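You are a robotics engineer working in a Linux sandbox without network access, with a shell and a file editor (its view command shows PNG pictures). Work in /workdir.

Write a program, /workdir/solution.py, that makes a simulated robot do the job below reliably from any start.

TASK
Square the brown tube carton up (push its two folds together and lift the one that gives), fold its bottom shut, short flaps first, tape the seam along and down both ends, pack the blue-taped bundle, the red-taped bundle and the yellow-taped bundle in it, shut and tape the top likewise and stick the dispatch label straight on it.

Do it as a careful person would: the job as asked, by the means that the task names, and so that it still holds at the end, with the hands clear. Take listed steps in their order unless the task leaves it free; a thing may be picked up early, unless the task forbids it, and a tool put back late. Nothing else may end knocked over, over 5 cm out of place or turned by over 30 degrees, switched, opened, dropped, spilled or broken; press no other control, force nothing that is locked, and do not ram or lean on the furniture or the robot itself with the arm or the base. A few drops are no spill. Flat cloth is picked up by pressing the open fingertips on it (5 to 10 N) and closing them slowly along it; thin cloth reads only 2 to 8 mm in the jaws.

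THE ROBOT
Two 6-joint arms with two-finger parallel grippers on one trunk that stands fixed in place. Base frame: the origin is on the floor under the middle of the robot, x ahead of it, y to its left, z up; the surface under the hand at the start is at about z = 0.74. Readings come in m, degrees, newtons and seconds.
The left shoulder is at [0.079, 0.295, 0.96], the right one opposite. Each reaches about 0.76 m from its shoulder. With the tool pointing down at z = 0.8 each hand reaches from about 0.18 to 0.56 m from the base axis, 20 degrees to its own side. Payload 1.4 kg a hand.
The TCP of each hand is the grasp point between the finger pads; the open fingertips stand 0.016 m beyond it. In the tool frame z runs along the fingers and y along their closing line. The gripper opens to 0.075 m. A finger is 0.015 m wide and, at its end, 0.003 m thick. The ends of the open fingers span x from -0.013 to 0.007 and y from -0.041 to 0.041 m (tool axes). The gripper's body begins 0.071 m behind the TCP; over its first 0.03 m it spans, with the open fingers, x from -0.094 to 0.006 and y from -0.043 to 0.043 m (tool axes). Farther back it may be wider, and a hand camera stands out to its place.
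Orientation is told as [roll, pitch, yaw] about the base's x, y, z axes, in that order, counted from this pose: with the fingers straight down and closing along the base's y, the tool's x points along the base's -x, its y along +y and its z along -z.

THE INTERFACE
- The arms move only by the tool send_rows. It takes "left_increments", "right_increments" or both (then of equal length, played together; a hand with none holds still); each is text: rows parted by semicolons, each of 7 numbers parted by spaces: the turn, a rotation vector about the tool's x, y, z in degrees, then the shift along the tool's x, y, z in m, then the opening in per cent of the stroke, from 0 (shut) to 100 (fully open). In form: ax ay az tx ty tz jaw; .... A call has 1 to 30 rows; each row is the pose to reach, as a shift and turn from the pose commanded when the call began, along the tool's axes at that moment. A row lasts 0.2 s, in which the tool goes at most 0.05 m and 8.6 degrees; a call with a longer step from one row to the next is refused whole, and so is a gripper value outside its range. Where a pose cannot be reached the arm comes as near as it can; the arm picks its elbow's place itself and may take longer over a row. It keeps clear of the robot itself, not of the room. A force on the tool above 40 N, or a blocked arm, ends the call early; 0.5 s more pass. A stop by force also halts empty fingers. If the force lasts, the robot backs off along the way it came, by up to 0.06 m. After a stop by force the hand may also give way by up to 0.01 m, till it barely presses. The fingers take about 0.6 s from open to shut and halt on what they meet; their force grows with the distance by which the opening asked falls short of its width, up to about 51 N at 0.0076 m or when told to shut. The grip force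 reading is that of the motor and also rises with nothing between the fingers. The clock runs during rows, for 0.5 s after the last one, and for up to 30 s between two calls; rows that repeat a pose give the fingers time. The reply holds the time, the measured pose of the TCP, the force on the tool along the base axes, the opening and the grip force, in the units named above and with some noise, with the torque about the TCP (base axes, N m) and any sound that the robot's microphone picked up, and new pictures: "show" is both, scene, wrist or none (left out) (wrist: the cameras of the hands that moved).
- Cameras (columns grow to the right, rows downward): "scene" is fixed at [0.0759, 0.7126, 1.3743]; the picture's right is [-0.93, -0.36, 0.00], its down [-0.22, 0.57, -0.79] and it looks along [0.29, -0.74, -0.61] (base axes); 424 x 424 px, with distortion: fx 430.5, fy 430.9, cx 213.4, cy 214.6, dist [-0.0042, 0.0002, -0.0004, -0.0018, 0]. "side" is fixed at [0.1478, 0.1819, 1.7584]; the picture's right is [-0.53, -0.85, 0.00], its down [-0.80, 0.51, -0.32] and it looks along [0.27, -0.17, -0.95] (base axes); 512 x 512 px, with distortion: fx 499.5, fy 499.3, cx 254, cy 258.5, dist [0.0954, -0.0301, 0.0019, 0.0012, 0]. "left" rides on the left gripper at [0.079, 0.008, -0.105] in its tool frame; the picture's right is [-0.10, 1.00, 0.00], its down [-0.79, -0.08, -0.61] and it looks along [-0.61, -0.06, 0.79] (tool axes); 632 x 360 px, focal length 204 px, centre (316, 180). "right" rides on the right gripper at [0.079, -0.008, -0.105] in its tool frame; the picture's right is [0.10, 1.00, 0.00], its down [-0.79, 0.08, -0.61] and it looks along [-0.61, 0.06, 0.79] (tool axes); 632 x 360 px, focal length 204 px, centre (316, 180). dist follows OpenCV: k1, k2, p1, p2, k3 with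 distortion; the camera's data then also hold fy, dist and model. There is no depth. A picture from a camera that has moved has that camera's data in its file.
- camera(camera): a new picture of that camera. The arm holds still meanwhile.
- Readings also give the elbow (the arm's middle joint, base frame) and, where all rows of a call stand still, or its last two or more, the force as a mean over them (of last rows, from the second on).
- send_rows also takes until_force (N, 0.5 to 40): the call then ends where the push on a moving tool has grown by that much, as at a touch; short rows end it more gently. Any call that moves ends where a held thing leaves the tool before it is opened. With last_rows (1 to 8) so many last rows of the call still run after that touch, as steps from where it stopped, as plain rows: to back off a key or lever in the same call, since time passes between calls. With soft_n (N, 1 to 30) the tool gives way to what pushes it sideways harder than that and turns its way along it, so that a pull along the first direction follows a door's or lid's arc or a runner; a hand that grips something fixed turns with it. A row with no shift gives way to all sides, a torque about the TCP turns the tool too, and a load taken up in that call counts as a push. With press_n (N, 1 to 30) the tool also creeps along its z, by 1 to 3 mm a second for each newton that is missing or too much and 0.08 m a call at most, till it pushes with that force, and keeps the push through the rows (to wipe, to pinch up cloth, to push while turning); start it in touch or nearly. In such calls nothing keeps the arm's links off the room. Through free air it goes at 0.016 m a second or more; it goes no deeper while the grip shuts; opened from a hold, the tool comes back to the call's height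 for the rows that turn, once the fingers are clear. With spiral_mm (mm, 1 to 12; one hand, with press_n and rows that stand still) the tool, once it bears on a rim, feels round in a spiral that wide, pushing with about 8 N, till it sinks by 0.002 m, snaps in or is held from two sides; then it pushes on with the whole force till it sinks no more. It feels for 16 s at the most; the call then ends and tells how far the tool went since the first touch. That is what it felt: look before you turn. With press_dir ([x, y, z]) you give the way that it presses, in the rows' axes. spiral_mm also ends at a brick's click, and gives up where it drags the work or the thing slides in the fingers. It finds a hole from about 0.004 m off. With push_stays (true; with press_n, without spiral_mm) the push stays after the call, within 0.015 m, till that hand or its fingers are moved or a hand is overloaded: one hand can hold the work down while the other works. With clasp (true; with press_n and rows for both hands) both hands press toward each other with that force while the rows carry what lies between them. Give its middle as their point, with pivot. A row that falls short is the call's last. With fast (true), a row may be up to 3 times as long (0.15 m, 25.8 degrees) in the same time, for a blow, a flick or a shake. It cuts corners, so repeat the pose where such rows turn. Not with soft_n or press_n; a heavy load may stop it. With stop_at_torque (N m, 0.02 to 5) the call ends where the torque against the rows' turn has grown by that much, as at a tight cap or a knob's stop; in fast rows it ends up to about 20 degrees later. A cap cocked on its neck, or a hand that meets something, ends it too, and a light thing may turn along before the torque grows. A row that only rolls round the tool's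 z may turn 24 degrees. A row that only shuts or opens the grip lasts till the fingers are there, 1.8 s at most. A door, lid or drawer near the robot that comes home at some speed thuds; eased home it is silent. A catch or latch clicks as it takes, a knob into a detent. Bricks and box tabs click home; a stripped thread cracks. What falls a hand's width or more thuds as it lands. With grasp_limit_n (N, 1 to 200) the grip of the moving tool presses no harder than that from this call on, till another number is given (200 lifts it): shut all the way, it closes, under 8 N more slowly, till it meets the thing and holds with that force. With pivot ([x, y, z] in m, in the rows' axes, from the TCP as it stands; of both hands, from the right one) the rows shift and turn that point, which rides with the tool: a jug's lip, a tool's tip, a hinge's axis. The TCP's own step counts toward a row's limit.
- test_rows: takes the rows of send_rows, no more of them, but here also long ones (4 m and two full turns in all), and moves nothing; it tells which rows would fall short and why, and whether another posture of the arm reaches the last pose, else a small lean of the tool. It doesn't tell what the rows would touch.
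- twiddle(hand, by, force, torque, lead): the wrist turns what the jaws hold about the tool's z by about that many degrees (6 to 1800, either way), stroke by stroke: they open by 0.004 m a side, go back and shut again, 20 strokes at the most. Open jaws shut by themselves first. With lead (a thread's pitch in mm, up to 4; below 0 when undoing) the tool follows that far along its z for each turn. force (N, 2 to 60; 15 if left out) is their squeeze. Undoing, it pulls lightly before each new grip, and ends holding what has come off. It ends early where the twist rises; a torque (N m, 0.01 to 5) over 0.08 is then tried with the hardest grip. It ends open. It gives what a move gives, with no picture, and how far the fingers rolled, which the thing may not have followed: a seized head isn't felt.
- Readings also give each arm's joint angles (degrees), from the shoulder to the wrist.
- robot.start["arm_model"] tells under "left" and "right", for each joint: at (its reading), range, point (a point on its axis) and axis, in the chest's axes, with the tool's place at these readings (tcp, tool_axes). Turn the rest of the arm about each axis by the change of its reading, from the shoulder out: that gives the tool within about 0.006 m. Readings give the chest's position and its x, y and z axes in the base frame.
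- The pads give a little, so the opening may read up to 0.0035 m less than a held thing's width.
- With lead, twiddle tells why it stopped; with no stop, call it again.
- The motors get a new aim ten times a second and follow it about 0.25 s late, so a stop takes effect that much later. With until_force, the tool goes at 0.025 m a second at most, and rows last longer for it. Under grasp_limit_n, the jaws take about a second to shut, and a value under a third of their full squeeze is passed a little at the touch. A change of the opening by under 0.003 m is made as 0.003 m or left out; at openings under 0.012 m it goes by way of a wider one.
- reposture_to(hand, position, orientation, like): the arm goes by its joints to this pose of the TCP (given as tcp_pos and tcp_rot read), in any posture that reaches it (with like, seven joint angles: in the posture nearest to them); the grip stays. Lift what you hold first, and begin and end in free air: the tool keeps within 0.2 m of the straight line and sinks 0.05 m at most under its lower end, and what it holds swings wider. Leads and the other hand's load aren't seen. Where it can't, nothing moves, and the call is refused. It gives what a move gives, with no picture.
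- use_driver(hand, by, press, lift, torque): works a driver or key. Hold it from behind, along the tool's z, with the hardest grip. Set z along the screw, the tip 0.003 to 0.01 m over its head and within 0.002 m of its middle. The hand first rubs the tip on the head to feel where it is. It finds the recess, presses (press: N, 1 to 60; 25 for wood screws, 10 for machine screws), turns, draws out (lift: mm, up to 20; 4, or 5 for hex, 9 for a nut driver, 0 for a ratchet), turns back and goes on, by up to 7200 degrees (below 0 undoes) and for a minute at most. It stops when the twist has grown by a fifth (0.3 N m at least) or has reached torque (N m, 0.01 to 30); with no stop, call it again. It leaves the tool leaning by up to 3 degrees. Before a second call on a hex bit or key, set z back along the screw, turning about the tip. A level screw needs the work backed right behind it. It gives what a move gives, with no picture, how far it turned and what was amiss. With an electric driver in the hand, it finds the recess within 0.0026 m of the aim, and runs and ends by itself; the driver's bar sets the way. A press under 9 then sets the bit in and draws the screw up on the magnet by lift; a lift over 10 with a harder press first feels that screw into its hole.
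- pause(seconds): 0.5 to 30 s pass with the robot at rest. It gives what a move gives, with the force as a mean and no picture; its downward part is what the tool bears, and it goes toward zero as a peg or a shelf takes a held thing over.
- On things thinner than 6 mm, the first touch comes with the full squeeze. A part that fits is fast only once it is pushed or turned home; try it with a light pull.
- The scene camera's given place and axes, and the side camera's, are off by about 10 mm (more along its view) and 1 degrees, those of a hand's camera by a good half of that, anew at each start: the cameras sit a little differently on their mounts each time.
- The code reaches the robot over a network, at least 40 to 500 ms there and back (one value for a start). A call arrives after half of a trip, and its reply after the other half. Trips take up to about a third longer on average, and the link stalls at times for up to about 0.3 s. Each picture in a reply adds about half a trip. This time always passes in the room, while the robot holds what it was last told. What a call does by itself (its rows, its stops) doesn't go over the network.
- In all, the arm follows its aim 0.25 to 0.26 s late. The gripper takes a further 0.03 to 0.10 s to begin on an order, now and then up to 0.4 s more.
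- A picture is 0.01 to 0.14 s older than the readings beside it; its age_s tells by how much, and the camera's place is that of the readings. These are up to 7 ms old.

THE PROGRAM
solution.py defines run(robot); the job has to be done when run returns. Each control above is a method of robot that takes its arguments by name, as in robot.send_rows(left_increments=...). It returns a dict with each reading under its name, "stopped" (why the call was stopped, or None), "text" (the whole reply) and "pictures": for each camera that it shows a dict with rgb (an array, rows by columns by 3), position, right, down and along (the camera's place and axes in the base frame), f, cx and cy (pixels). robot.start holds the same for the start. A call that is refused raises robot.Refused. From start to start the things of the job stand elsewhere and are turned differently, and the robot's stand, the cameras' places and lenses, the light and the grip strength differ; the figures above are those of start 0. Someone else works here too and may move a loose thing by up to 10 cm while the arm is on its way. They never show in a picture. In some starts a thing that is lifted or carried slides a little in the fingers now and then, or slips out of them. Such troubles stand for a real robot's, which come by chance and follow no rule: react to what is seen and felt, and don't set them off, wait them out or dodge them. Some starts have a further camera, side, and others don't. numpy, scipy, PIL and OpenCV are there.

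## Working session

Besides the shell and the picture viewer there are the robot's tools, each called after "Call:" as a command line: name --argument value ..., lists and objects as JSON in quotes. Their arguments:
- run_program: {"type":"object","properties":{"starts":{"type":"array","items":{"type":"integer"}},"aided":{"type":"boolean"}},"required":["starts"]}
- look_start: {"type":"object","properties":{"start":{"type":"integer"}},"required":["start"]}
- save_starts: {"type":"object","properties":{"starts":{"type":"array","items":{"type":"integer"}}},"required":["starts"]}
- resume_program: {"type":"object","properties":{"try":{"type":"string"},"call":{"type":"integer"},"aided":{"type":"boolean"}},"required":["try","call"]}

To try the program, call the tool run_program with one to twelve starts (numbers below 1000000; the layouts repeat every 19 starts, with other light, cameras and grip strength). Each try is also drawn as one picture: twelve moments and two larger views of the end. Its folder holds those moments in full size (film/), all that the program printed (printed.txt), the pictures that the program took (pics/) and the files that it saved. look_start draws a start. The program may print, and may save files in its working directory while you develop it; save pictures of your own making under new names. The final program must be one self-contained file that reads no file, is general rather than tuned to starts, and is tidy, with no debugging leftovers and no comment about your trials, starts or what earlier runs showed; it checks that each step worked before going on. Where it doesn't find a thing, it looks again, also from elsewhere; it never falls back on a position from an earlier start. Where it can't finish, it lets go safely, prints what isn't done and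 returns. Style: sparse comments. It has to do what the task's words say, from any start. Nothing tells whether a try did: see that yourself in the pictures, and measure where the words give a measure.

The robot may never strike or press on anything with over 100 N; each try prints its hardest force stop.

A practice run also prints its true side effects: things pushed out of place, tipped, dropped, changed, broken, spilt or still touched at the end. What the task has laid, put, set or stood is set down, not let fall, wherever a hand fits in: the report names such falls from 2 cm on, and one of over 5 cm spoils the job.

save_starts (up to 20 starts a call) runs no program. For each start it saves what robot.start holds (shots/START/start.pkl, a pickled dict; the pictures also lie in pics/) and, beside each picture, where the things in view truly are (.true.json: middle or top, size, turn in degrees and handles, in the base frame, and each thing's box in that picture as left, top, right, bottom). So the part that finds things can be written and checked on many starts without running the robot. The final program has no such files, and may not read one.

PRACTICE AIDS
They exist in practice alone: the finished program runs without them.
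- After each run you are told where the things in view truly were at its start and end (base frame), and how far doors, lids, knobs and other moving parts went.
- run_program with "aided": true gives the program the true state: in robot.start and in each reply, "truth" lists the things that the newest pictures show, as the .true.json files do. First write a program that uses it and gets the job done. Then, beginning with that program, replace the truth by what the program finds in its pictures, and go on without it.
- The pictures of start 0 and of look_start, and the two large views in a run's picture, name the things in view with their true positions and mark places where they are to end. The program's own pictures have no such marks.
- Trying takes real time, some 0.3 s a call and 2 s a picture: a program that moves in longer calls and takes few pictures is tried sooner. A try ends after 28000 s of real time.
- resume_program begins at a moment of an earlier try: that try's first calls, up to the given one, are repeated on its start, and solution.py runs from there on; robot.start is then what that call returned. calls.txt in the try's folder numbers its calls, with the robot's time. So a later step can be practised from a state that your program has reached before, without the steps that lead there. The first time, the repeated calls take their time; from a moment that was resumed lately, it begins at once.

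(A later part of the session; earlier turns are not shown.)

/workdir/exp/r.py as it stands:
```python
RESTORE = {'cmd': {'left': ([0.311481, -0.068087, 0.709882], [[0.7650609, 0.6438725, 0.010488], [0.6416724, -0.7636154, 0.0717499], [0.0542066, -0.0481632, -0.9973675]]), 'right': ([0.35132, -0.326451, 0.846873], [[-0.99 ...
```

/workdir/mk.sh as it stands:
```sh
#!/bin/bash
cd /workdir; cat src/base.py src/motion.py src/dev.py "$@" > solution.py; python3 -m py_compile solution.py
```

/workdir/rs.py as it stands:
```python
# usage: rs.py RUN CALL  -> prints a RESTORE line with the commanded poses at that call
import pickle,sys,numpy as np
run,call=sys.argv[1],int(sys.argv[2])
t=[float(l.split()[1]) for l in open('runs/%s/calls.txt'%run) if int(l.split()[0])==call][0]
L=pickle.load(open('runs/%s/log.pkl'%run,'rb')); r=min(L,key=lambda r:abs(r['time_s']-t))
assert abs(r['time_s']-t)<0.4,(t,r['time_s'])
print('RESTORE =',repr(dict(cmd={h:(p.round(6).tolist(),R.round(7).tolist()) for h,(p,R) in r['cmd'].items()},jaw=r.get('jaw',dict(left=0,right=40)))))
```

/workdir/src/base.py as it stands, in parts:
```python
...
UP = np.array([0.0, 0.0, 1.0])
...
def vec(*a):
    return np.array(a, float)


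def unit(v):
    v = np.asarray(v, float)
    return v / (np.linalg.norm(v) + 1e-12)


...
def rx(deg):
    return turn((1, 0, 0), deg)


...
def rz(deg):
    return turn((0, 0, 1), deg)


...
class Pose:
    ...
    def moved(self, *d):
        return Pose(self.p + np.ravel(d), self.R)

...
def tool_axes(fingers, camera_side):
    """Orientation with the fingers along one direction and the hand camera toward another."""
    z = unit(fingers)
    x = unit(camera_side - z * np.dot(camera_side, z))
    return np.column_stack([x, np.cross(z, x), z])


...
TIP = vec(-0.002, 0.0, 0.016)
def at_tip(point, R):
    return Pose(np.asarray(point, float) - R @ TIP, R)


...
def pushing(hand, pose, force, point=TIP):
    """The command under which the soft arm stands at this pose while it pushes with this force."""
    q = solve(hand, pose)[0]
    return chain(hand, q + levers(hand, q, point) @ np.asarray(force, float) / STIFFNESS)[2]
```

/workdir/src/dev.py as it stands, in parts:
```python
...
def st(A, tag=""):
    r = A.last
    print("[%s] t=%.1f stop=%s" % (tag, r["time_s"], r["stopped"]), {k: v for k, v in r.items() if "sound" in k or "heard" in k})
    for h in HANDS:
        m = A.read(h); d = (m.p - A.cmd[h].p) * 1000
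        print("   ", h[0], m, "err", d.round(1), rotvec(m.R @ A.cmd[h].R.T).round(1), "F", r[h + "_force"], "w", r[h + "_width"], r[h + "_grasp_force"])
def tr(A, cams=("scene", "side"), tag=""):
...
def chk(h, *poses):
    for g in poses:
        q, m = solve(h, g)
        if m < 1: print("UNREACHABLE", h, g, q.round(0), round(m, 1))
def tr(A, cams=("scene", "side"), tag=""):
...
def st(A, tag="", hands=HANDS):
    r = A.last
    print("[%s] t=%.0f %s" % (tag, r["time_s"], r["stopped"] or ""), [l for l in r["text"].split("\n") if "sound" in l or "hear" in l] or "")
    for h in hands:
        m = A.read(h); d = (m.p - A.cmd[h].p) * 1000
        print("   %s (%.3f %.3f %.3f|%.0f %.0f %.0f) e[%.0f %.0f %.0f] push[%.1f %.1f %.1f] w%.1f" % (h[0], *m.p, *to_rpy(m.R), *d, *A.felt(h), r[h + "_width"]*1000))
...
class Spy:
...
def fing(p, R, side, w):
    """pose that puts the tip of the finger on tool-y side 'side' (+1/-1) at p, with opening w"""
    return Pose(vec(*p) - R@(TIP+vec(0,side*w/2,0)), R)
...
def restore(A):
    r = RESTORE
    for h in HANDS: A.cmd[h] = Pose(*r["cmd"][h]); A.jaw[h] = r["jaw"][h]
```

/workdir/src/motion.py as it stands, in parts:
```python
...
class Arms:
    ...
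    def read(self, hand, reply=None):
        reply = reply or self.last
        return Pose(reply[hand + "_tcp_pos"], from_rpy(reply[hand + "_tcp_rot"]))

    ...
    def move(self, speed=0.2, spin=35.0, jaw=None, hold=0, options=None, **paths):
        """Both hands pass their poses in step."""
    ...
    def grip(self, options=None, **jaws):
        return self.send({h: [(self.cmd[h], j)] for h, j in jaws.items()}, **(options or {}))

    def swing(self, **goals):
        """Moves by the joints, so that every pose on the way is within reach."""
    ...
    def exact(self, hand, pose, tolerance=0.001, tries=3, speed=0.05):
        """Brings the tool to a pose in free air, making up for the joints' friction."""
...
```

Call:
run_program --starts '[5]' --aided true

```text
start 5: the program ran to its end; ended at 71 s after 45 calls; force stops 0; side effects: tube carton right bottom is still touched; picture: runs/024_start5/film.png
truly, at the start (base frame, m): brown tube carton middle [0.46, -0.09, 0.742], turned -90.0 degrees; blue-taped bundle middle [0.435, 0.068, 0.758], turned 86.0 degrees; brown tube carton inside top [0.415, -0.09, 0.823], turned -90.0 degrees; red-taped bundle middle [0.426, 0.141, 0.758], turned -94.0 degrees; yellow-taped bundle middle [0.574, 0.281, 0.758], turned -51.0 degrees; dispatch label middle [0.685, -0.3, 0.815], turned -90.0 degrees; brown tube carton front bottom flap middle [0.369, -0.09, 0.742], turned to 0.0 degrees (shut 90.0, open 0.0); brown tube carton left bottom flap middle [0.373, -0.05, 0.748], turned to 0.0 degrees (shut 90.0, open 0.0); brown tube carton back bottom flap middle [0.369, -0.25, 0.751], turned to 0.0 degrees (shut 90.0, open 0.0); brown tube carton left wall middle [0.46, -0.05, 0.748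], turned to 2.0 degrees (shut 90.0, open 0.0); brown tube carton back wall middle [0.46, -0.25, 0.751], turned to 178.0 degrees (shut 90.0, open 0.0); brown tube carton front top flap middle [0.551, -0.09, 0.742], turned to 0.0 degrees (shut 90.0, open 0.0); brown tube carton left top flap middle [0.547, -0.05, 0.748], turned to 0.0 degrees (shut 90.0, open 0.0); brown tube carton back top flap middle [0.551, -0.25, 0.751], turned to 0.0 degrees (shut 90.0, open 0.0); leaflet middle [0.0, 0.799, 0.873], turned 0.0 degrees
truly, at the end (base frame, m): brown tube carton middle [0.472, -0.078, 0.752], turned -92.0 degrees; blue-taped bundle middle [0.37, 0.31, 0.758], turned 90.0 degrees; brown tube carton inside top [0.428, -0.07, 0.834], turned -92.0 degrees; red-taped bundle middle [0.368, 0.38, 0.758], turned -90.0 degrees; yellow-taped bundle middle [0.574, 0.281, 0.758], turned -51.0 degrees; dispatch label middle [0.685, -0.3, 0.815], turned -90.0 degrees; brown tube carton right bottom flap middle [0.377, -0.27, 0.789], turned to 1.7 degrees (shut 90.0, open 0.0); brown tube carton back bottom flap middle [0.375, -0.226, 0.808], turned to -0.9 degrees (shut 90.0, open 0.0); brown tube carton left bottom flap middle [0.386, -0.03, 0.772], turned to 1.5 degrees (shut 90.0, open 0.0); brown tube carton right wall middle [0.464, -0.274, 0.787], turned to 13.7 degrees (shut 90.0, open 0.0); brown tube carton back wall middle [0.466, -0.23, 0.806], turned to 166.3 degrees (shut 90.0, open 0.0); brown tube carton front bottom flap middle [0.38, -0.074, 0.752], turned to -1.3 degrees (shut 90.0, open 0.0); brown tube carton left wall middle [0.474, -0.034, 0.771], turned to 13.7 degrees (shut 90.0, open 0.0); brown tube carton back top flap middle [0.557, -0.233, 0.804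], turned to 0.0 degrees (shut 90.0, open 0.0); brown tube carton left top flap middle [0.561, -0.037, 0.77], turned to 0.0 degrees (shut 90.0, open 0.0); blue tape gun middle [0.493, -0.498, 0.769], turned 5.0 degrees
truly, parts that move: brown tube carton front bottom flap turns from 90 (shut) to 0 (open) degrees: 0 at the start, -1.7 to 0 on the way, -1.3 at the end; brown tube carton left bottom flap turns from 90 (shut) to 0 (open) degrees: 0 at the start, -0.1 to 2.8 on the way, 1.5 at the end; brown tube carton back bottom flap turns from 90 (shut) to 0 (open) degrees: 0 at the start, -0.9 to 0 on the way, -0.9 at the end; brown tube carton left wall turns from 90 (shut) to 0 (open) degrees: 2 at the start, 2 to 24.5 on the way, 13.7 at the end; brown tube carton back wall turns from 90 (shut) to 0 (open) degrees: 178 at the start, 155.5 to 178 on the way, 166.3 at the end; brown tube carton front top flap turns from 90 (shut) to 0 (open) degrees: 0 at the start, 0 to 0.7 on the way, 0.7 at the end; brown tube carton left top flap turns from 90 (shut) to 0 (open) degrees: 0 at the start, 0 to 0 on the way, 0 at the end; brown tube carton back top flap turns from 90 (shut) to 0 (open) degrees: 0 at the start, 0 to 0 on the way, 0 at the end
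[lifted] t=9  
   l (0.424 0.142 0.832|0 1 -4) e[-2 2 -11] push[0.2 0.1 4.1] w38.3
[lifted] t=24  
   l (0.433 0.069 0.830|0 1 -4) e[-2 1 -13] push[0.0 0.4 5.2] w38.3
[down] t=40  
   l (0.315 -0.090 0.756|4 6 -140) e[2 -1 9] push[0.6 -0.3 -2.5] w0.0
   r (0.352 -0.380 0.782|53 0 -0) e[-1 0 5] push[0.3 0.3 -0.6] w74.9
height over table 0.0016000000000000458
[press] t=51  
   l (0.336 -0.091 0.756|4 6 -140) e[20 -19 39] push[0.8 -0.0 -11.6] w0.0
   T  ([0.472, -0.092, 0.742], -93.0, 0) [0.428, -0.09, 0.823] kb=0 kt=0 kw=178 fb=-0 ft=0 lb=-0 lt=0 lw=2
[under] t=54  
   r (0.353 -0.344 0.783|55 1 -1) e[2 -9 -3] push[0.1 3.8 -1.3] w74.9
[24] t=57  
   r (0.353 -0.329 0.838|55 1 -0) e[2 -9 -13] push[-0.3 1.8 2.1] w74.9
   T  ([0.472, -0.092, 0.743], -93.0, 1) [0.428, -0.09, 0.825] kb=-0 kt=0 kw=157 fb=-2 ft=0 lb=3 lt=0 lw=23 rb=2 rw=23
[deeper] t=59  
   r (0.353 -0.313 0.831|54 1 -0) e[1 -11 -11] push[-0.1 3.4 0.8] w74.9
   T  ([0.472, -0.091, 0.742], -92.0, 1) [0.429, -0.089, 0.824] kb=-1 kt=0 kw=156 fb=-1 ft=1 lb=2 lt=0 lw=24 rb=2 rw=24
[unpinned] t=62  
   l (0.319 -0.088 0.763|5 7 -140) e[3 2 -3] push[-0.7 -0.4 0.4] w0.0
   r (0.352 -0.308 0.835|55 1 -0) e[1 -6 -7] push[0.1 1.9 0.6] w74.9
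   T  ([0.471, -0.079, 0.752], -92.0, 5) [0.428, -0.071, 0.834] kb=-1 kt=0 kw=166 fb=-1 ft=1 lb=2 lt=0 lw=14 rb=2 rw=14
[at A] t=70  
   l (0.355 0.073 0.755|-45 -0 0) e[2 2 2] push[-0.0 -2.2 -2.1] w0.0
   r (0.352 -0.307 0.835|55 1 -0) e[1 -5 -6] push[0.1 1.6 0.6] w74.9
   T  ([0.472, -0.078, 0.752], -92.0, 5) [0.428, -0.07, 0.834] kb=-1 kt=0 kw=166 fb=-1 lb=2 lt=0 lw=14 rb=2 rw=14
```

```bash
cd /workdir; tail -4 runs/024_start5/calls.txt; cat > exp/e6.py <<'E'

def run(robot):
    robot = Spy(robot); A = Arms(robot); restore(A)
    RR = tool_axes((0,1,-0.75),(-1,0,0)); side = 1 if RR[2,1] < 0 else -1
    RL = tool_axes((0,-1,-1),(-1,0,0))
    x = 0.357; F = TIP+vec(0,side*0.0375,0)
    B = vec(x,-0.198,0.743); Apt = vec(x,0.043,0.742)
    def both(a, f, r=0.128):
        c, s = math.cos(math.radians(a)), math.sin(math.radians(a))
        p = B + vec(0,-r*c-0.004*s, r*s-0.004*c); d = unit(Apt-p)
        R = rx(max(0,a-60)*-0.5)@RR
        return pushing('left', at_tip(Apt,RL), -f*d*vec(1,1,0)+vec(0,0,-1)), pushing('right', fing(p, R, side, 0.075), f*d+vec(0,0,0.5), F)
    A.move(left=both(20,1)[0], speed=0.03); st(A,'touch'); tr(A, ('right','scene'))
    for aa,f in (((24,27,30),7),((35,40,45),6),((50,60,70),4),((80,90),3),((100,110,120),3)):
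        P = [both(a,f) for a in aa]; chk('right',P[-1][1])
        A.move(left=[p[0] for p in P], right=[p[1] for p in P], speed=0.04); st(A,str(aa[-1])); tr(A, ('right','scene'))
    A.move(right=[both(a,0)[1] for a in (110,100,90,80,70)], left=both(0,0)[0].moved(0,0.02,0.01), speed=0.05); tr(A, ('right','scene'))
    A.move(right=A.cmd['right'].moved(0,-0.05,0.0)); tr(A, ('right','scene'))
E
python3 rs.py 024_start5 43 > exp/r.py; ./mk.sh exp/r.py exp/e6.py
```

```text
42 69.4 s send_rows
43 70.3 s send_rows
44 70.5 s camera
45 70.8 s camera
```

Call:
resume_program --try "024_start5" --call 43 --aided true

```text
start 5: the program ran to its end; ended at 93 s after 24 calls; force stops 2, the hardest at 43 N; side effects: tube carton right bottom is still touched; picture: runs/025_start5/film.png
truly, at the start (base frame, m): brown tube carton middle [0.46, -0.09, 0.742], turned -90.0 degrees; blue-taped bundle middle [0.435, 0.068, 0.758], turned 86.0 degrees; brown tube carton inside top [0.415, -0.09, 0.823], turned -90.0 degrees; red-taped bundle middle [0.426, 0.141, 0.758], turned -94.0 degrees; yellow-taped bundle middle [0.574, 0.281, 0.758], turned -51.0 degrees; dispatch label middle [0.685, -0.3, 0.815], turned -90.0 degrees; brown tube carton front bottom flap middle [0.369, -0.09, 0.742], turned to 0.0 degrees (shut 90.0, open 0.0); brown tube carton left bottom flap middle [0.373, -0.05, 0.748], turned to 0.0 degrees (shut 90.0, open 0.0); brown tube carton back bottom flap middle [0.369, -0.25, 0.751], turned to 0.0 degrees (shut 90.0, open 0.0); brown tube carton left wall middle [0.46, -0.05, 0.748], turned to 2.0 degrees (shut 90.0, open 0.0); brown tube carton back wall middle [0.46, -0.25, 0.751], turned to 178.0 degrees (shut 90.0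, open 0.0); brown tube carton front top flap middle [0.551, -0.09, 0.742], turned to 0.0 degrees (shut 90.0, open 0.0); brown tube carton left top flap middle [0.547, -0.05, 0.748], turned to 0.0 degrees (shut 90.0, open 0.0); brown tube carton back top flap middle [0.551, -0.25, 0.751], turned to 0.0 degrees (shut 90.0, open 0.0); leaflet middle [0.0, 0.799, 0.873], turned 0.0 degrees
truly, at the end (base frame, m): brown tube carton middle [0.479, -0.056, 0.765], turned -88.0 degrees; blue-taped bundle middle [0.37, 0.31, 0.758], turned 90.0 degrees; brown tube carton inside top [0.436, -0.042, 0.847], turned -88.0 degrees; red-taped bundle middle [0.368, 0.38, 0.758], turned -90.0 degrees; yellow-taped bundle middle [0.574, 0.281, 0.758], turned -51.0 degrees; dispatch label middle [0.685, -0.3, 0.815], turned -90.0 degrees; brown tube carton right bottom flap middle [0.4, -0.244, 0.834], turned to 0.5 degrees (shut 90.0, open 0.0); brown tube carton back bottom flap middle [0.395, -0.193, 0.857], turned to 0.7 degrees (shut 90.0, open 0.0); brown tube carton left bottom flap middle [0.391, -0.008, 0.791], turned to 1.5 degrees (shut 90.0, open 0.0); brown tube carton front bottom flap middle [0.388, -0.059, 0.767], turned to -1.4 degrees (shut 90.0, open 0.0); brown tube carton right wall middle [0.487, -0.242, 0.831], turned to 21.9 degrees (shut 90.0, open 0.0); brown tube carton left wall middle [0.478, -0.004, 0.79], turned to 21.9 degrees (shut 90.0, open 0.0); brown tube carton back wall middle [0.486, -0.19, 0.855], turned to 158.1 degrees (shut 90.0, open 0.0); brown tube carton left top flap middle [0.566, -0.001, 0.787], turned to 0.0 degrees (shut 90.0, open 0.0); brown tube carton back top flap middle [0.578, -0.187, 0.853], turned to 0.0 degrees (shut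 90.0, open 0.0); brown tube carton front top flap middle [0.571, -0.053, 0.764], turned to 1.2 degrees (shut 90.0, open 0.0)
truly, parts that move: brown tube carton front bottom flap turns from 90 (shut) to 0 (open) degrees: 0 at the start, -1.7 to 0 on the way, -1.4 at the end; brown tube carton left bottom flap turns from 90 (shut) to 0 (open) degrees: 0 at the start, -0.1 to 2.8 on the way, 1.5 at the end; brown tube carton back bottom flap turns from 90 (shut) to 0 (open) degrees: 0 at the start, -0.9 to 1.3 on the way, 0.7 at the end; brown tube carton left wall turns from 90 (shut) to 0 (open) degrees: 2 at the start, 2 to 39.6 on the way, 21.9 at the end; brown tube carton back wall turns from 90 (shut) to 0 (open) degrees: 178 at the start, 140.4 to 178 on the way, 158.1 at the end; brown tube carton front top flap turns from 90 (shut) to 0 (open) degrees: 0 at the start, 0 to 1.2 on the way, 1.2 at the end; brown tube carton left top flap turns from 90 (shut) to 0 (open) degrees: 0 at the start, 0 to 0 on the way, 0 at the end; brown tube carton back top flap turns from 90 (shut) to 0 (open) degrees: 0 at the start, 0 to 0 on the way, 0 at the end
 3 (left hand): the force on the tool passed its limit at 40 N (the readings are from after the stop); the commanded pose is now the measured one
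[touch] t=72 stopped in row 3 (left hand): the force on the tool passed its limit at 40 N (the readings are from after the stop); the commanded pose is now the measured one 
   l (0.357 0.061 0.758|-46 -0 1) e[0 0 0] push[0.0 0.0 0.0] w0.0
   r (0.352 -0.309 0.832|54 1 -0) e[1 -7 -9] push[0.1 1.9 1.3] w74.9
   T  ([0.472, -0.081, 0.752], -92.0, 4) [0.429, -0.073, 0.834] kb=-1 kt=0 kw=166 fb=-1 ft=1 lb=2 lt=0 lw=14 rb=2 rw=14
[30] t=74  
   l (0.354 0.044 0.757|-47 -0 -1) e[-1 7 -7] push[0.0 -1.7 1.2] w0.0
   r (0.354 -0.289 0.844|56 2 -0) e[1 -8 -11] push[0.1 2.5 1.2] w74.9
   T  ([0.475, -0.084, 0.758], -90.0, 7) [0.432, -0.074, 0.84] kb=-1 kt=0 kw=166 fb=-1 ft=1 lb=1 lt=0 lw=14 rb=2
[45] t=77  
   l (0.354 0.044 0.757|-47 -1 -1) e[-1 4 -5] push[0.1 -0.9 1.0] w0.0
   r (0.353 -0.274 0.867|55 1 -0) e[-0 -9 -11] push[0.1 2.5 1.1] w74.9
   T  ([0.476, -0.083, 0.767], -89.0, 12) [0.433, -0.066, 0.848] kb=-1 kt=0 kw=166 fb=-1 ft=1 lb=1 lt=0 lw=14 rb=1
[70] t=80  
   l (0.355 0.048 0.755|-46 -0 -1) e[-0 2 -2] push[0.1 -0.5 0.6] w0.0
   r (0.354 -0.240 0.891|47 -0 0) e[1 -18 -13] push[-0.1 5.4 0.7] w74.9
   T  ([0.478, -0.077, 0.773], -89.0, 15) [0.433, -0.057, 0.852] kb=0 kt=0 kw=155 fb=-1 ft=1 lb=1 lt=0 lw=25 rb=1 rw=25
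[90] t=82  
   l (0.355 0.052 0.755|-45 1 0) e[0 3 -0] push[0.3 -2.5 -1.5] w0.0
   r (0.353 -0.211 0.900|33 -1 -0) e[-1 -36 -9] push[0.7 12.3 -5.1] w75.2
   T  ([0.478, -0.072, 0.772], -89.0, 15) [0.433, -0.051, 0.852] kb=1 kt=0 kw=140 fb=-1 ft=1 lb=2 lt=0 lw=40 rb=1 rw=40
   <16 send_rows> stopped in row 8 (right hand): the force on the tool passed its limit at 43 N (the readings are from after the stop); the commanded pose is now the measured one
[120] t=85 stopped in row 8 (right hand): the force on the tool passed its limit at 43 N (the readings are from after the stop); the commanded pose is now the measured one 
   l (0.355 0.060 0.756|-45 2 1) e[0 0 0] push[0.0 0.0 0.0] w0.0
   r (0.352 -0.192 0.927|25 -2 0) e[0 0 0] push[0.0 0.0 0.0] w74.9
   T  ([0.479, -0.061, 0.786], -90.0, 22) [0.434, -0.031, 0.862] kb=1 kt=0 kw=144 fb=-1 ft=1 lb=3 lt=0 lw=36 rb=0 rw=36
   T  ([0.481, -0.043, 0.772], -89.0, 14) [0.438, -0.024, 0.852] kb=1 kt=0 kw=158 fb=-1 ft=1 lb=2 lt=0 lw=22 rb=0 rw=22
   T  ([0.479, -0.056, 0.765], -88.0, 11) [0.436, -0.042, 0.847] kb=1 kt=0 kw=158 fb=-1 ft=1 lb=2 lt=0 lw=22 rb=0 rw=22
```

```bash
cd /workdir; cat > exp/e6.py <<'E'

def run(robot):
    robot = Spy(robot); A = Arms(robot); restore(A)
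    r = A.read('right')
    A.move(right=[r.moved(0,-0.03,-0.03), r.moved(0,-0.07,-0.04), r.moved(0,-0.07,0.03)], left=A.read('left').moved(0,0.02,0.03), speed=0.06); A.grip(right=0)
    T = tr(A, ('right','scene')); c = T['brown tube carton']; C = Pose(c['centre'], rz(c['yaw']))
    RR = tool_axes((0,0.27,-1),(-1,0,0)); RL = tool_axes((0,-0.6,-1),(-1,0,0))
    B = C@vec(0.12,0,0.001); Apt = C@vec(-0.123,0,0.000); u = C.R[:,0]
    def both(a, f, out=0):
        c, s = math.cos(math.radians(a)), math.sin(math.radians(a))
        p = B + u*(0.16*c+0.004+out) + UP*(0.16*s-0.010); d = unit(Apt-p)
        return pushing('left', at_tip(Apt-u*out,RL), -f*d*vec(1,1,0)+vec(0,0,-1.5)*(f>0)), pushing('right', at_tip(p, RR), f*d+vec(0,0,0.5))
    L,R = both(5,0,0.012); chk('left',L); chk('right',R)
    A.move(left=[L.moved(0,0,0.03),L], right=[R.moved(0,0,0.06),R], speed=0.08); st(A,'down')
    for aa,f in (((5,),3),((5,),8),((5,),12),((10,15),12),((20,25,30),8),((35,40,45),6),((50,60,70),4),((80,90),3)):
        P = [both(a,f) for a in aa]; chk('right',P[-1][1])
        A.move(left=[p[0] for p in P], right=[p[1] for p in P], speed=0.04); st(A,str(aa[-1])+' %d'%f); tr(A, ('right',))
E
./mk.sh exp/r.py exp/e6.py
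```

```text
(no output)
```

Call:
resume_program --try "024_start5" --call 43 --aided true

```text
start 5: the program ran to its end; ended at 97 s after 21 calls; force stops 0; side effects: tube carton right is still touched; tube carton left is still touched; picture: runs/026_start5/film.png
truly, at the start (base frame, m): brown tube carton middle [0.46, -0.09, 0.742], turned -90.0 degrees; blue-taped bundle middle [0.435, 0.068, 0.758], turned 86.0 degrees; brown tube carton inside top [0.415, -0.09, 0.823], turned -90.0 degrees; red-taped bundle middle [0.426, 0.141, 0.758], turned -94.0 degrees; yellow-taped bundle middle [0.574, 0.281, 0.758], turned -51.0 degrees; dispatch label middle [0.685, -0.3, 0.815], turned -90.0 degrees; brown tube carton front bottom flap middle [0.369, -0.09, 0.742], turned to 0.0 degrees (shut 90.0, open 0.0); brown tube carton left bottom flap middle [0.373, -0.05, 0.748], turned to 0.0 degrees (shut 90.0, open 0.0); brown tube carton back bottom flap middle [0.369, -0.25, 0.751], turned to 0.0 degrees (shut 90.0, open 0.0); brown tube carton left wall middle [0.46, -0.05, 0.748], turned to 2.0 degrees (shut 90.0, open 0.0); brown tube carton back wall middle [0.46, -0.25, 0.751], turned to 178.0 degrees (shut 90.0, open 0.0); brown tube carton front top flap middle [0.551, -0.09, 0.742], turned to 0.0 degrees (shut 90.0, open 0.0); brown tube carton left top flap middle [0.547, -0.05, 0.748], turned to 0.0 degrees (shut 90.0, open 0.0); brown tube carton back top flap middle [0.551, -0.25, 0.751], turned to 0.0 degrees (shut 90.0, open 0.0); leaflet middle [0.0, 0.799, 0.873], turned 0.0 degrees
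truly, at the end (base frame, m): brown tube carton middle [0.472, -0.082, 0.744], turned -92.0 degrees; blue-taped bundle middle [0.37, 0.31, 0.758], turned 90.0 degrees; brown tube carton inside top [0.427, -0.081, 0.825], turned -92.0 degrees; red-taped bundle middle [0.368, 0.38, 0.758], turned -90.0 degrees; yellow-taped bundle middle [0.574, 0.281, 0.758], turned -51.0 degrees; dispatch label middle [0.685, -0.3, 0.815], turned -90.0 degrees; brown tube carton left wall middle [0.475, 0.043, 0.826], turned to 91.8 degrees (shut 90.0, open 0.0); brown tube carton right wall middle [0.468, -0.201, 0.825], turned to 91.8 degrees (shut 90.0, open 0.0); brown tube carton left bottom flap middle [0.388, 0.044, 0.826], turned to 1.0 degrees (shut 90.0, open 0.0); brown tube carton left top flap middle [0.563, 0.04, 0.827], turned to 0.0 degrees (shut 90.0, open 0.0); brown tube carton right bottom flap middle [0.381, -0.198, 0.825], turned to 1.3 degrees (shut 90.0, open 0.0); brown tube carton right top flap middle [0.556, -0.204, 0.826], turned to 0.0 degrees (shut 90.0, open 0.0); brown tube carton back wall middle [0.471, -0.077, 0.908], turned to 88.2 degrees (shut 90.0, open 0.0); brown tube carton back bottom flap middle [0.38, -0.074, 0.908], turned to -0.9 degrees (shut 90.0, open 0.0); brown tube carton front bottom flap middle [0.381, -0.079, 0.743], turned to 0.0 degrees (shut 90.0, open 0.0); brown tube carton back top flap middle [0.563, -0.08, 0.908], turned to 0.0 degrees (shut 90.0, open 0.0)
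truly, parts that move: brown tube carton front bottom flap turns from 90 (shut) to 0 (open) degrees: 0 at the start, -1.3 to 0 on the way, 0 at the end; brown tube carton left bottom flap turns from 90 (shut) to 0 (open) degrees: 0 at the start, 0 to 1.5 on the way, 1 at the end; brown tube carton back bottom flap turns from 90 (shut) to 0 (open) degrees: 0 at the start, -0.9 to 0 on the way, -0.9 at the end; brown tube carton left wall turns from 90 (shut) to 0 (open) degrees: 2 at the start, 2 to 91.8 on the way, 91.8 at the end; brown tube carton back wall turns from 90 (shut) to 0 (open) degrees: 178 at the start, 88.2 to 178 on the way, 88.2 at the end; brown tube carton front top flap turns from 90 (shut) to 0 (open) degrees: 0 at the start, 0 to 0 on the way, 0 at the end; brown tube carton left top flap turns from 90 (shut) to 0 (open) degrees: 0 at the start, 0 to 0 on the way, 0 at the end; brown tube carton back top flap turns from 90 (shut) to 0 (open) degrees: 0 at the start, 0 to 0 on the way, 0 at the end
   T  ([0.472, -0.08, 0.742], -92.0, 0) [0.428, -0.079, 0.824] kb=-1 kw=173 fb=-1 lb=1 lt=0 lw=7 rb=1 rt=0 rw=7
[down] t=79  
   l (0.476 0.063 0.760|-31 -0 0) e[2 0 4] push[0.1 -0.7 -1.5] w0.0
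   r (0.460 -0.379 0.766|15 -0 -0) e[-0 -0 3] push[-0.0 -0.1 -0.3] w0.0
[5 3] t=81  
   l (0.473 0.049 0.757|-32 0 -0) e[2 9 2] push[0.0 -2.6 -2.0] w0.0
   r (0.459 -0.362 0.763|17 -0 -0) e[-0 -10 -2] push[-0.2 1.4 0.6] w0.0
   T  ([0.472, -0.08, 0.742], -92.0, 0) [0.428, -0.078, 0.824] kb=-1 kw=174 fb=-0 lb=1 lt=0 lw=6 rb=1 rt=0 rw=6
[5 8] t=82  
   l (0.473 0.048 0.758|-32 0 -1) e[5 30 -8] push[0.0 -7.6 -2.2] w0.0
   r (0.459 -0.360 0.763|17 0 -0) e[3 -34 -6] push[0.0 6.1 0.3] w0.0
   T  ([0.472, -0.079, 0.742], -92.0, 0) [0.428, -0.078, 0.824] kb=-1 kw=174 fb=-0 lb=1 lt=0 lw=6 rb=1 rt=0 rw=6
[5 12] t=84  
   l (0.472 0.047 0.759|-32 0 -1) e[8 47 -18] push[-0.2 -11.3 -1.8] w0.0
   r (0.460 -0.358 0.765|18 0 -0) e[6 -53 -9] push[0.2 10.0 -0.3] w0.0
   T  ([0.472, -0.079, 0.742], -92.0, 0) [0.428, -0.078, 0.824] kb=-1 kw=173 fb=-0 lb=1 lt=0 lw=7 rb=1 rt=0 rw=7
[15 12] t=86  
   l (0.472 0.047 0.758|-32 0 -1) e[8 47 -18] push[-0.2 -11.2 -1.8] w0.0
   r (0.461 -0.354 0.788|18 -0 0) e[7 -53 -11] push[0.0 10.0 -0.5] w0.0
   T  ([0.473, -0.079, 0.742], -92.0, 0) [0.428, -0.078, 0.824] kb=-1 kw=164 fb=-0 lb=1 lt=0 lw=16 rb=1 rt=0 rw=16
[30 8] t=88  
   l (0.473 0.048 0.758|-32 0 -0) e[5 30 -9] push[0.2 -7.7 -2.4] w0.0
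   r (0.461 -0.340 0.827|17 -0 0) e[3 -33 -6] push[-0.1 6.1 -0.0] w0.0
   T  ([0.473, -0.08, 0.742], -92.0, 0) [0.428, -0.078, 0.823] kb=-1 kt=0 kw=149 fb=0 lb=1 lt=0 lw=31 rb=1 rt=0 rw=31
[45 6] t=91  
   l (0.473 0.048 0.758|-32 0 -0) e[4 21 -4] push[0.2 -5.6 -2.3] w0.0
   r (0.462 -0.317 0.859|16 -0 0) e[1 -25 -4] push[-0.2 4.4 1.0] w0.0
   T  ([0.473, -0.08, 0.742], -92.0, 0) [0.428, -0.079, 0.824] kb=-1 kt=0 kw=135 fb=0 lb=1 lt=0 lw=45 rb=1 rt=0 rw=45
[70 4] t=94  
   l (0.473 0.049 0.757|-32 0 -0) e[3 12 0] push[0.2 -3.6 -2.4] w0.0
   r (0.463 -0.259 0.897|16 0 0) e[-0 -13 -2] push[0.1 2.6 0.3] w0.0
   T  ([0.472, -0.081, 0.742], -92.0, 0) [0.428, -0.08, 0.824] kb=-1 kt=0 kw=108 fb=0 lb=1 lt=0 lw=72 rb=1 rt=0 rw=72
[90 3] t=96  
   l (0.473 0.050 0.757|-32 0 -0) e[2 7 3] push[0.1 -2.4 -2.2] w0.0
   r (0.464 -0.205 0.908|16 0 0) e[-2 -9 -0] push[0.0 1.4 0.5] w0.0
   T  ([0.472, -0.082, 0.744], -92.0, 0) [0.427, -0.081, 0.825] kb=-1 kt=0 kw=88 fb=0 lb=1 lt=0 lw=92 rb=1 rt=0 rw=92
```

```bash
cd /workdir
cp exp/e6.py exp/sq.py; head -24 runs/024_start5/calls.txt | tr '\n' ';'; cat > exp/e6.py <<'E'

def run(robot):
    robot = Spy(robot); A = Arms(robot); restore(A)
    C = Pose((0.46,-0.09,0.742), rz(-90))
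    RR = tool_axes((0,1,-1),(-1,0,0)); RL = tool_axes((0,-1,-1),(-1,0,0))
    Cp = C@vec(0.28,0,0); Apt = C@vec(-0.12,0,0.000); u = C.R[:,0]
    def both(h, f, out=0):
        p = Cp + u*out + UP*h; d = unit(Apt-p)
        return pushing('left', at_tip(Apt-u*out,RL), -f*d*vec(1,1,0)+vec(0,0,-1.5)*(f>0)), pushing('right', at_tip(p, RR), f*d+vec(0,0,0.5))
    L,R = both(0.005,0,0.012)
    A.swing(left=L.moved(0,0,0.08), right=R.moved(0,0,0.08)); A.grip(left=0,right=0, options=dict(grasp_limit_n=200))
    for h in (0.005, 0.003, 0.007):
        L,R = both(h,0,0.010)
        A.move(left=L.moved(0,0,0.002), right=R, speed=0.05); A.exact('right',R)
        for dh,f in ((0,3),(0,15),(0.015,20),(0.02,31)):
            L,R = both(h+dh,f); chk('left',L); chk('right',R)
            A.move(left=L, right=R, speed=0.06)
            if f in (3,31): st(A,'%g %d'%(h+dh,f)); tr(A, ('right',))
        P = [both(h+0.01,10), both(h,3), both(h,0,0.01)]
        A.move(left=[p[0] for p in P], right=[p[1] for p in P], speed=0.08)
E
```

```text
1 2.9 s send_rows;2 4.1 s send_rows;3 5.8 s send_rows;4 7.9 s send_rows;5 9.4 s send_rows;6 13.1 s send_rows;7 14.2 s send_rows;8 15.5 s send_rows;9 17.8 s send_rows;10 18.7 s send_rows;11 20.5 s send_rows;12 22.7 s send_rows;13 24.2 s send_rows;14 28.0 s send_rows;15 29.1 s send_rows;16 30.4 s send_rows;17 35.0 s send_rows;18 36.4 s send_rows;19 38.3 s send_rows;20 40.0 s send_rows;21 41.4 s send_rows;22 42.3 s send_rows;23 43.2 s send_rows;24 44.4 s send_rows;
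```

```bash
cd /workdir; python3 rs.py 024_start5 16 > exp/r.py; ./mk.sh exp/r.py exp/e6.py
```

```text
(no output)
```

Call:
resume_program --try "024_start5" --call 16 --aided true

```text
start 5: the program ran to its end; ended at 75 s after 35 calls; force stops 0; side effects: tc gun is still touched; picture: runs/027_start5/film.png
truly, at the start (base frame, m): brown tube carton middle [0.46, -0.09, 0.742], turned -90.0 degrees; blue-taped bundle middle [0.435, 0.068, 0.758], turned 86.0 degrees; brown tube carton inside top [0.415, -0.09, 0.823], turned -90.0 degrees; red-taped bundle middle [0.426, 0.141, 0.758], turned -94.0 degrees; yellow-taped bundle middle [0.574, 0.281, 0.758], turned -51.0 degrees; dispatch label middle [0.685, -0.3, 0.815], turned -90.0 degrees; brown tube carton front bottom flap middle [0.369, -0.09, 0.742], turned to 0.0 degrees (shut 90.0, open 0.0); brown tube carton left bottom flap middle [0.373, -0.05, 0.748], turned to 0.0 degrees (shut 90.0, open 0.0); brown tube carton back bottom flap middle [0.369, -0.25, 0.751], turned to 0.0 degrees (shut 90.0, open 0.0); brown tube carton left wall middle [0.46, -0.05, 0.748], turned to 2.0 degrees (shut 90.0, open 0.0); brown tube carton back wall middle [0.46, -0.25, 0.751], turned to 178.0 degrees (shut 90.0, open 0.0); brown tube carton front top flap middle [0.551, -0.09, 0.742], turned to 0.0 degrees (shut 90.0, open 0.0); brown tube carton left top flap middle [0.547, -0.05, 0.748], turned to 0.0 degrees (shut 90.0, open 0.0); brown tube carton back top flap middle [0.551, -0.25, 0.751], turned to 0.0 degrees (shut 90.0, open 0.0); leaflet middle [0.0, 0.799, 0.873], turned 0.0 degrees
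truly, at the end (base frame, m): brown tube carton middle [0.456, -0.125, 0.742], turned -88.0 degrees; blue-taped bundle middle [0.37, 0.31, 0.758], turned 90.0 degrees; brown tube carton inside top [0.411, -0.126, 0.823], turned -88.0 degrees; red-taped bundle middle [0.368, 0.38, 0.758], turned -90.0 degrees; yellow-taped bundle middle [0.574, 0.281, 0.758], turned -51.0 degrees; dispatch label middle [0.685, -0.3, 0.815], turned -90.0 degrees; brown tube carton right wall middle [0.463, -0.325, 0.745], turned to 2.0 degrees (shut 90.0, open 0.0); brown tube carton back wall middle [0.462, -0.284, 0.751], turned to 178.0 degrees (shut 90.0, open 0.0); brown tube carton right bottom flap middle [0.376, -0.328, 0.745], turned to 0.0 degrees (shut 90.0, open 0.0); brown tube carton left wall middle [0.454, -0.085, 0.748], turned to 2.0 degrees (shut 90.0, open 0.0); brown tube carton back bottom flap middle [0.37, -0.288, 0.751], turned to 0.0 degrees (shut 90.0, open 0.0); brown tube carton back top flap middle [0.553, -0.281, 0.751], turned to 0.0 degrees (shut 90.0, open 0.0); blue tape gun middle [0.491, -0.528, 0.769], turned -4.0 degrees; brown tube carton left top flap middle [0.542, -0.081, 0.748], turned to 0.0 degrees (shut 90.0, open 0.0); brown tube carton left bottom flap middle [0.367, -0.088, 0.748], turned to 0.0 degrees (shut 90.0, open 0.0); brown tube carton front top flap middle [0.547, -0.121, 0.742], turned to 0.0 degrees (shut 90.0, open 0.0)
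truly, parts that move: brown tube carton front bottom flap turns from 90 (shut) to 0 (open) degrees: 0 at the start, 0 to 0 on the way, 0 at the end; brown tube carton left bottom flap turns from 90 (shut) to 0 (open) degrees: 0 at the start, 0 to 0 on the way, 0 at the end; brown tube carton back bottom flap turns from 90 (shut) to 0 (open) degrees: 0 at the start, 0 to 0 on the way, 0 at the end; brown tube carton left wall turns from 90 (shut) to 0 (open) degrees: 2 at the start, 2 to 2 on the way, 2 at the end; brown tube carton back wall turns from 90 (shut) to 0 (open) degrees: 178 at the start, 178 to 178 on the way, 178 at the end; brown tube carton front top flap turns from 90 (shut) to 0 (open) degrees: 0 at the start, 0 to 0 on the way, 0 at the end; brown tube carton left top flap turns from 90 (shut) to 0 (open) degrees: 0 at the start, 0 to 0 on the way, 0 at the end; brown tube carton back top flap turns from 90 (shut) to 0 (open) degrees: 0 at the start, 0 to 0 on the way, 0 at the end
  T  ([0.459, -0.099, 0.742], -90.0, 0) [0.415, -0.099, 0.823] kb=0 kt=0 kw=178 fb=0 lb=0 lt=0 lw=2 rb=-0 rw=2
UNREACHABLE right (0.4537 -0.3028 0.8049 | 60.4 8.7 -1.7) [-19.  74.  50.  89.  54. -29.] -0.8
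UNREACHABLE right (0.4530 -0.2665 0.8273 | 67.6 14.3 -2.2) [-15.  75.  51.  93.  61. -27.] -5.5
   <11 send_rows> right hand out of reach, approached as far as the arm can: row 2 (row 2: joint 4 at its end (1 is at the shoulder); short by 0.01 m and 3.0 degrees)
[0.025 31] t=47  
   l (0.428 -0.041 0.800|-60 -2 -10) e[0 0 0] push[0.0 0.0 0.0] w0.0
   r (0.450 -0.292 0.807|62 10 -2) e[0 0 0] push[0.0 0.0 0.0] w0.0
   T  ([0.455, -0.126, 0.742], -88.0, 0) [0.411, -0.128, 0.823] kb=0 kt=0 kw=178 fb=0 ft=0 lb=0 lt=0 lw=2
[0.003 3] t=54  
   l (0.455 0.032 0.758|-46 -0 -1) e[1 -2 5] push[-0.4 0.7 -0.3] w0.0
   r (0.459 -0.368 0.766|48 0 -0) e[2 0 3] push[-0.5 -0.2 0.1] w0.0
   T  ([0.455, -0.126, 0.742], -88.0, 0) [0.411, -0.128, 0.823] kb=0 kt=0 kw=178 ft=0 lb=0 lt=0 lw=2 rb=0 rw=2
UNREACHABLE right (0.4536 -0.3027 0.8033 | 60.4 8.7 -1.8) [-19.  75.  50.  89.  54. -29.] -0.7
UNREACHABLE right (0.4530 -0.2663 0.8259 | 67.7 14.4 -2.3) [-15.  75.  51.  93.  62. -27.] -5.3
   <22 send_rows> right hand out of reach, approached as far as the arm can: row 2 (row 2: joint 4 at its end (1 is at the shoulder); short by 0.01 m and 3.0 degrees)
[0.023 31] t=59  
   l (0.430 -0.039 0.804|-61 -3 -10) e[0 0 0] push[0.0 0.0 0.0] w0.0
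   r (0.452 -0.292 0.810|62 10 -2) e[0 0 0] push[0.0 0.0 0.0] w0.0
   T  ([0.455, -0.126, 0.742], -88.0, 0) [0.411, -0.128, 0.823] kb=0 kt=0 kw=178 fb=0 ft=0 lb=0 lt=0 lw=2
[0.007 3] t=67  
   l (0.458 0.033 0.757|-46 -1 -1) e[3 -1 5] push[-0.3 -0.2 -0.8] w0.0
   r (0.457 -0.368 0.766|48 1 -1) e[-1 0 -1] push[-0.1 -0.3 0.6] w0.0
   T  ([0.456, -0.125, 0.742], -88.0, 0) [0.411, -0.126, 0.823] kb=0 kt=0 kw=178 ft=0 lb=0 lt=0 lw=2 rb=0 rw=2
UNREACHABLE right (0.4537 -0.3030 0.8065 | 60.3 8.6 -1.7) [-19.  74.  50.  89.  54. -29.] -1.0
UNREACHABLE right (0.4531 -0.2667 0.8287 | 67.5 14.2 -2.2) [-15.  75.  51.  94.  61. -27.] -5.6
   <33 send_rows> right hand out of reach, approached as far as the arm can: row 2 (row 2: joint 4 at its end (1 is at the shoulder); short by 0.01 m and 3.0 degrees)
[0.027 31] t=72  
   l (0.434 -0.039 0.805|-61 -3 -10) e[0 0 0] push[0.0 0.0 0.0] w0.0
   r (0.451 -0.292 0.812|62 10 -2) e[0 0 0] push[0.0 0.0 0.0] w0.0
   T  ([0.456, -0.125, 0.742], -88.0, 0) [0.411, -0.126, 0.823] kb=0 kt=0 kw=178 fb=0 ft=0 lb=0 lt=0 lw=2
```

```bash
cd /workdir; tail -3 runs/026_start5/calls.txt; cat > exp/e6.py <<'E'

def run(robot):
    robot = Spy(robot); A = Arms(robot); restore(A)
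    C = Pose((0.472,-0.082,0.742), rz(-92)); u = C.R[:,0]
    RR = tool_axes((0,0.27,-1),(-1,0,0))
    def at(a, f, out=0):
        c, s = math.cos(math.radians(a)), math.sin(math.radians(a))
        p = C@vec(0.12,0,0.001) + (u*c+UP*s)*0.148 + (u*s-UP*c)*(0.006+out)
        return pushing('right', at_tip(p, RR), f*(-u*(s*0.8)+UP*(c-0.7)))
    A.move(right=at(92,2), speed=0.04)
    l = A.read('left'); A.move(left=[l.moved(0,0.04,0.01), l.moved(0,0.17,0.12)], speed=0.1); st(A,'alone',['right']); tr(A, ('left',))
    for top in (92,105,120,135):
        A.move(right=[at(a,2) for a in np.arange(90,top+1,5)], speed=0.06); st(A,str(top),['right']); T = tr(A, ('left',))
        c = T['brown tube carton']; C = Pose(c['centre'], rz(c['yaw']))
        A.move(right=[at(a,0) for a in np.arange(top,59,-10)], speed=0.06); T = tr(A, ('left',), 'rest')
        c = T['brown tube carton']; C = Pose(c['centre'], rz(c['yaw']))
        A.move(right=[at(a,1.5) for a in (70,80)], speed=0.06)
E
python3 rs.py 026_start5 63 > exp/r.py; ./mk.sh exp/r.py exp/e6.py
```

```text
62 94.0 s camera
63 96.3 s send_rows
64 96.5 s camera
```

Call:
resume_program --try "026_start5" --call 63 --aided true

```text
start 5: the program ran to its end; ended at 140 s after 23 calls; force stops 0; side effects: none; picture: runs/028_start5/film.png
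truly, at the start (base frame, m): brown tube carton middle [0.46, -0.09, 0.742], turned -90.0 degrees; blue-taped bundle middle [0.435, 0.068, 0.758], turned 86.0 degrees; brown tube carton inside top [0.415, -0.09, 0.823], turned -90.0 degrees; red-taped bundle middle [0.426, 0.141, 0.758], turned -94.0 degrees; yellow-taped bundle middle [0.574, 0.281, 0.758], turned -51.0 degrees; dispatch label middle [0.685, -0.3, 0.815], turned -90.0 degrees; brown tube carton front bottom flap middle [0.369, -0.09, 0.742], turned to 0.0 degrees (shut 90.0, open 0.0); brown tube carton left bottom flap middle [0.373, -0.05, 0.748], turned to 0.0 degrees (shut 90.0, open 0.0); brown tube carton back bottom flap middle [0.369, -0.25, 0.751], turned to 0.0 degrees (shut 90.0, open 0.0); brown tube carton left wall middle [0.46, -0.05, 0.748], turned to 2.0 degrees (shut 90.0, open 0.0); brown tube carton back wall middle [0.46, -0.25, 0.751], turned to 178.0 degrees (shut 90.0, open 0.0); brown tube carton front top flap middle [0.551, -0.09, 0.742], turned to 0.0 degrees (shut 90.0, open 0.0); brown tube carton left top flap middle [0.547, -0.05, 0.748], turned to 0.0 degrees (shut 90.0, open 0.0); brown tube carton back top flap middle [0.551, -0.25, 0.751], turned to 0.0 degrees (shut 90.0, open 0.0); leaflet middle [0.0, 0.799, 0.873], turned 0.0 degrees
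truly, at the end (base frame, m): brown tube carton middle [0.464, 0.01, 0.742], turned -93.0 degrees; blue-taped bundle middle [0.37, 0.31, 0.758], turned 90.0 degrees; brown tube carton inside top [0.419, 0.012, 0.823], turned -93.0 degrees; red-taped bundle middle [0.368, 0.38, 0.758], turned -90.0 degrees; yellow-taped bundle middle [0.574, 0.281, 0.758], turned -51.0 degrees; dispatch label middle [0.685, -0.3, 0.815], turned -90.0 degrees; brown tube carton back wall middle [0.458, -0.127, 0.829], turned to 148.7 degrees (shut 90.0, open 0.0); brown tube carton back bottom flap middle [0.366, -0.123, 0.829], turned to -0.6 degrees (shut 90.0, open 0.0); brown tube carton back top flap middle [0.549, -0.131, 0.829], turned to 0.0 degrees (shut 90.0, open 0.0); brown tube carton right bottom flap middle [0.368, -0.175, 0.784], turned to 1.0 degrees (shut 90.0, open 0.0); brown tube carton right top flap middle [0.543, -0.183, 0.784], turned to 0.0 degrees (shut 90.0, open 0.0); brown tube carton left wall middle [0.466, 0.062, 0.787], turned to 31.3 degrees (shut 90.0, open 0.0); brown tube carton left bottom flap middle [0.379, 0.066, 0.787], turned to 0.7 degrees (shut 90.0, open 0.0); brown tube carton left top flap middle [0.553, 0.059, 0.787], turned to 0.0 degrees (shut 90.0, open 0.0); brown tube carton front bottom flap middle [0.372, 0.014, 0.742], turned to 0.9 degrees (shut 90.0, open 0.0); brown tube carton front top flap middle [0.555, 0.006, 0.743], turned to 1.2 degrees (shut 90.0, open 0.0)
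truly, parts that move: brown tube carton front bottom flap turns from 90 (shut) to 0 (open) degrees: 0 at the start, -1.3 to 0.9 on the way, 0.9 at the end; brown tube carton left bottom flap turns from 90 (shut) to 0 (open) degrees: 0 at the start, 0 to 1.5 on the way, 0.7 at the end; brown tube carton back bottom flap turns from 90 (shut) to 0 (open) degrees: 0 at the start, -0.9 to 0 on the way, -0.6 at the end; brown tube carton left wall turns from 90 (shut) to 0 (open) degrees: 2 at the start, 2 to 91.8 on the way, 31.3 at the end; brown tube carton back wall turns from 90 (shut) to 0 (open) degrees: 178 at the start, 88.2 to 178 on the way, 148.7 at the end; brown tube carton front top flap turns from 90 (shut) to 0 (open) degrees: 0 at the start, 0 to 1.2 on the way, 1.2 at the end; brown tube carton left top flap turns from 90 (shut) to 0 (open) degrees: 0 at the start, 0 to 0 on the way, 0 at the end; brown tube carton back top flap turns from 90 (shut) to 0 (open) degrees: 0 at the start, 0 to 0 on the way, 0 at the end
[alone] t=100  
   r (0.465 -0.205 0.905|15 0 0) e[-1 -5 2] push[0.1 1.1 -0.7] w0.0
   T  ([0.464, 0.01, 0.742], -93.0, 0) [0.419, 0.012, 0.823] kb=-1 kt=0 kw=149 fb=1 lb=1 lt=0 lw=31 rb=1 rt=0 rw=31
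[92] t=102  
   r (0.466 -0.207 0.905|16 0 0) e[-0 -2 1] push[0.1 0.8 -0.4] w0.0
   T  ([0.464, 0.01, 0.742], -93.0, 0) [0.419, 0.012, 0.823] kb=-1 kt=0 kw=149 fb=1 lb=1 lt=0 lw=31 rb=1 rt=0 rw=31
   T rest ([0.464, 0.01, 0.742], -93.0, 0) [0.419, 0.012, 0.823] kb=-1 kt=0 kw=149 fb=1 lb=1 lt=0 lw=31 rb=1 rt=0 rw=31
[105] t=111  
   r (0.456 -0.076 0.901|16 0 0) e[-1 -0 2] push[-0.0 -0.4 0.1] w0.0
   T  ([0.464, 0.01, 0.742], -93.0, 0) [0.419, 0.012, 0.823] kb=-1 kt=0 kw=149 fb=1 lb=1 lt=0 lw=31 rb=1 rt=0 rw=31
   T rest ([0.464, 0.01, 0.742], -93.0, 0) [0.419, 0.012, 0.823] kb=-1 kt=0 kw=149 fb=1 lb=1 lt=0 lw=31 rb=1 rt=0 rw=31
[120] t=120  
   r (0.456 -0.041 0.885|16 0 0) e[-1 -0 3] push[0.1 -0.2 -0.3] w0.0
   T  ([0.464, 0.01, 0.742], -93.0, 0) [0.419, 0.012, 0.823] kb=-1 kt=0 kw=149 fb=1 ft=1 lb=1 lt=0 lw=31 rb=1 rw=31
   T rest ([0.464, 0.01, 0.742], -93.0, 0) [0.419, 0.012, 0.823] kb=-1 kt=0 kw=149 fb=1 lb=1 lt=0 lw=31 rb=1 rt=0 rw=31
[135] t=132  
   r (0.457 -0.011 0.861|15 0 0) e[-0 1 3] push[0.0 -0.1 -0.3] w0.0
   T  ([0.464, 0.01, 0.742], -93.0, 0) [0.419, 0.012, 0.823] kb=-1 kt=0 kw=149 fb=1 ft=1 lb=1 lt=0 lw=31 rb=1 rw=31
   T rest ([0.464, 0.01, 0.742], -93.0, 0) [0.419, 0.012, 0.823] kb=-1 kt=0 kw=149 fb=1 lb=1 lt=0 lw=31 rb=1 rt=0 rw=31
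```

```bash
cd /workdir; cat > exp/e6.py <<'E'

def run(robot):
    robot = Spy(robot); A = Arms(robot); restore(A)
    C = Pose((0.472,-0.082,0.742), rz(-92)); u = C.R[:,0]
    RR = tool_axes((0,0.27,-1),(-1,0,0)); RL = tool_axes((0,-1,-0.8),(-1,0,0)); Apt = C@vec(-0.123,0,0.001)
    def at(a, f, down=0, out=0):
        c, s = math.cos(math.radians(a)), math.sin(math.radians(a))
        p = C@vec(0.12,0,0.001) + (u*c+UP*s)*0.148 + (u*s-UP*c)*(0.006+out)
        return pushing('right', at_tip(p, RR), f*(-u*s+UP*c)-UP*down)
    A.move(left=pushing('left', at_tip(Apt,RL), 2*u), speed=0.04); st(A,'lean'); tr(A, ('left',))
    A.move(right=[at(a,2.5) for a in (95,100,105)], speed=0.04); st(A,'105'); tr(A, ('left',))
    robot.pause(seconds=20)
    A.move(right=at(105,3,4), speed=0.04); st(A,'down'); tr(A, ('left',))
    l = A.read('left'); A.move(left=[l.moved(0,0.08,0.01), l.moved(0,0.2,0.12)], speed=0.1); st(A,'alone',['right']); tr(A, ('left',))
    for top in (120,135,150,165):
        A.move(right=[at(a,3,3) for a in np.arange(top-10,top+1,5)], speed=0.06); st(A,str(top),['right']); T = tr(A, ('left',))
    c = T['brown tube carton']; C = Pose(c['centre'], rz(c['yaw']))
    A.move(right=[at(a,0) for a in np.arange(top,59,-10)], speed=0.06); T = tr(A, ('left',), 'rest')
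E
./mk.sh exp/r.py exp/e6.py
```

```text
(no output)
```

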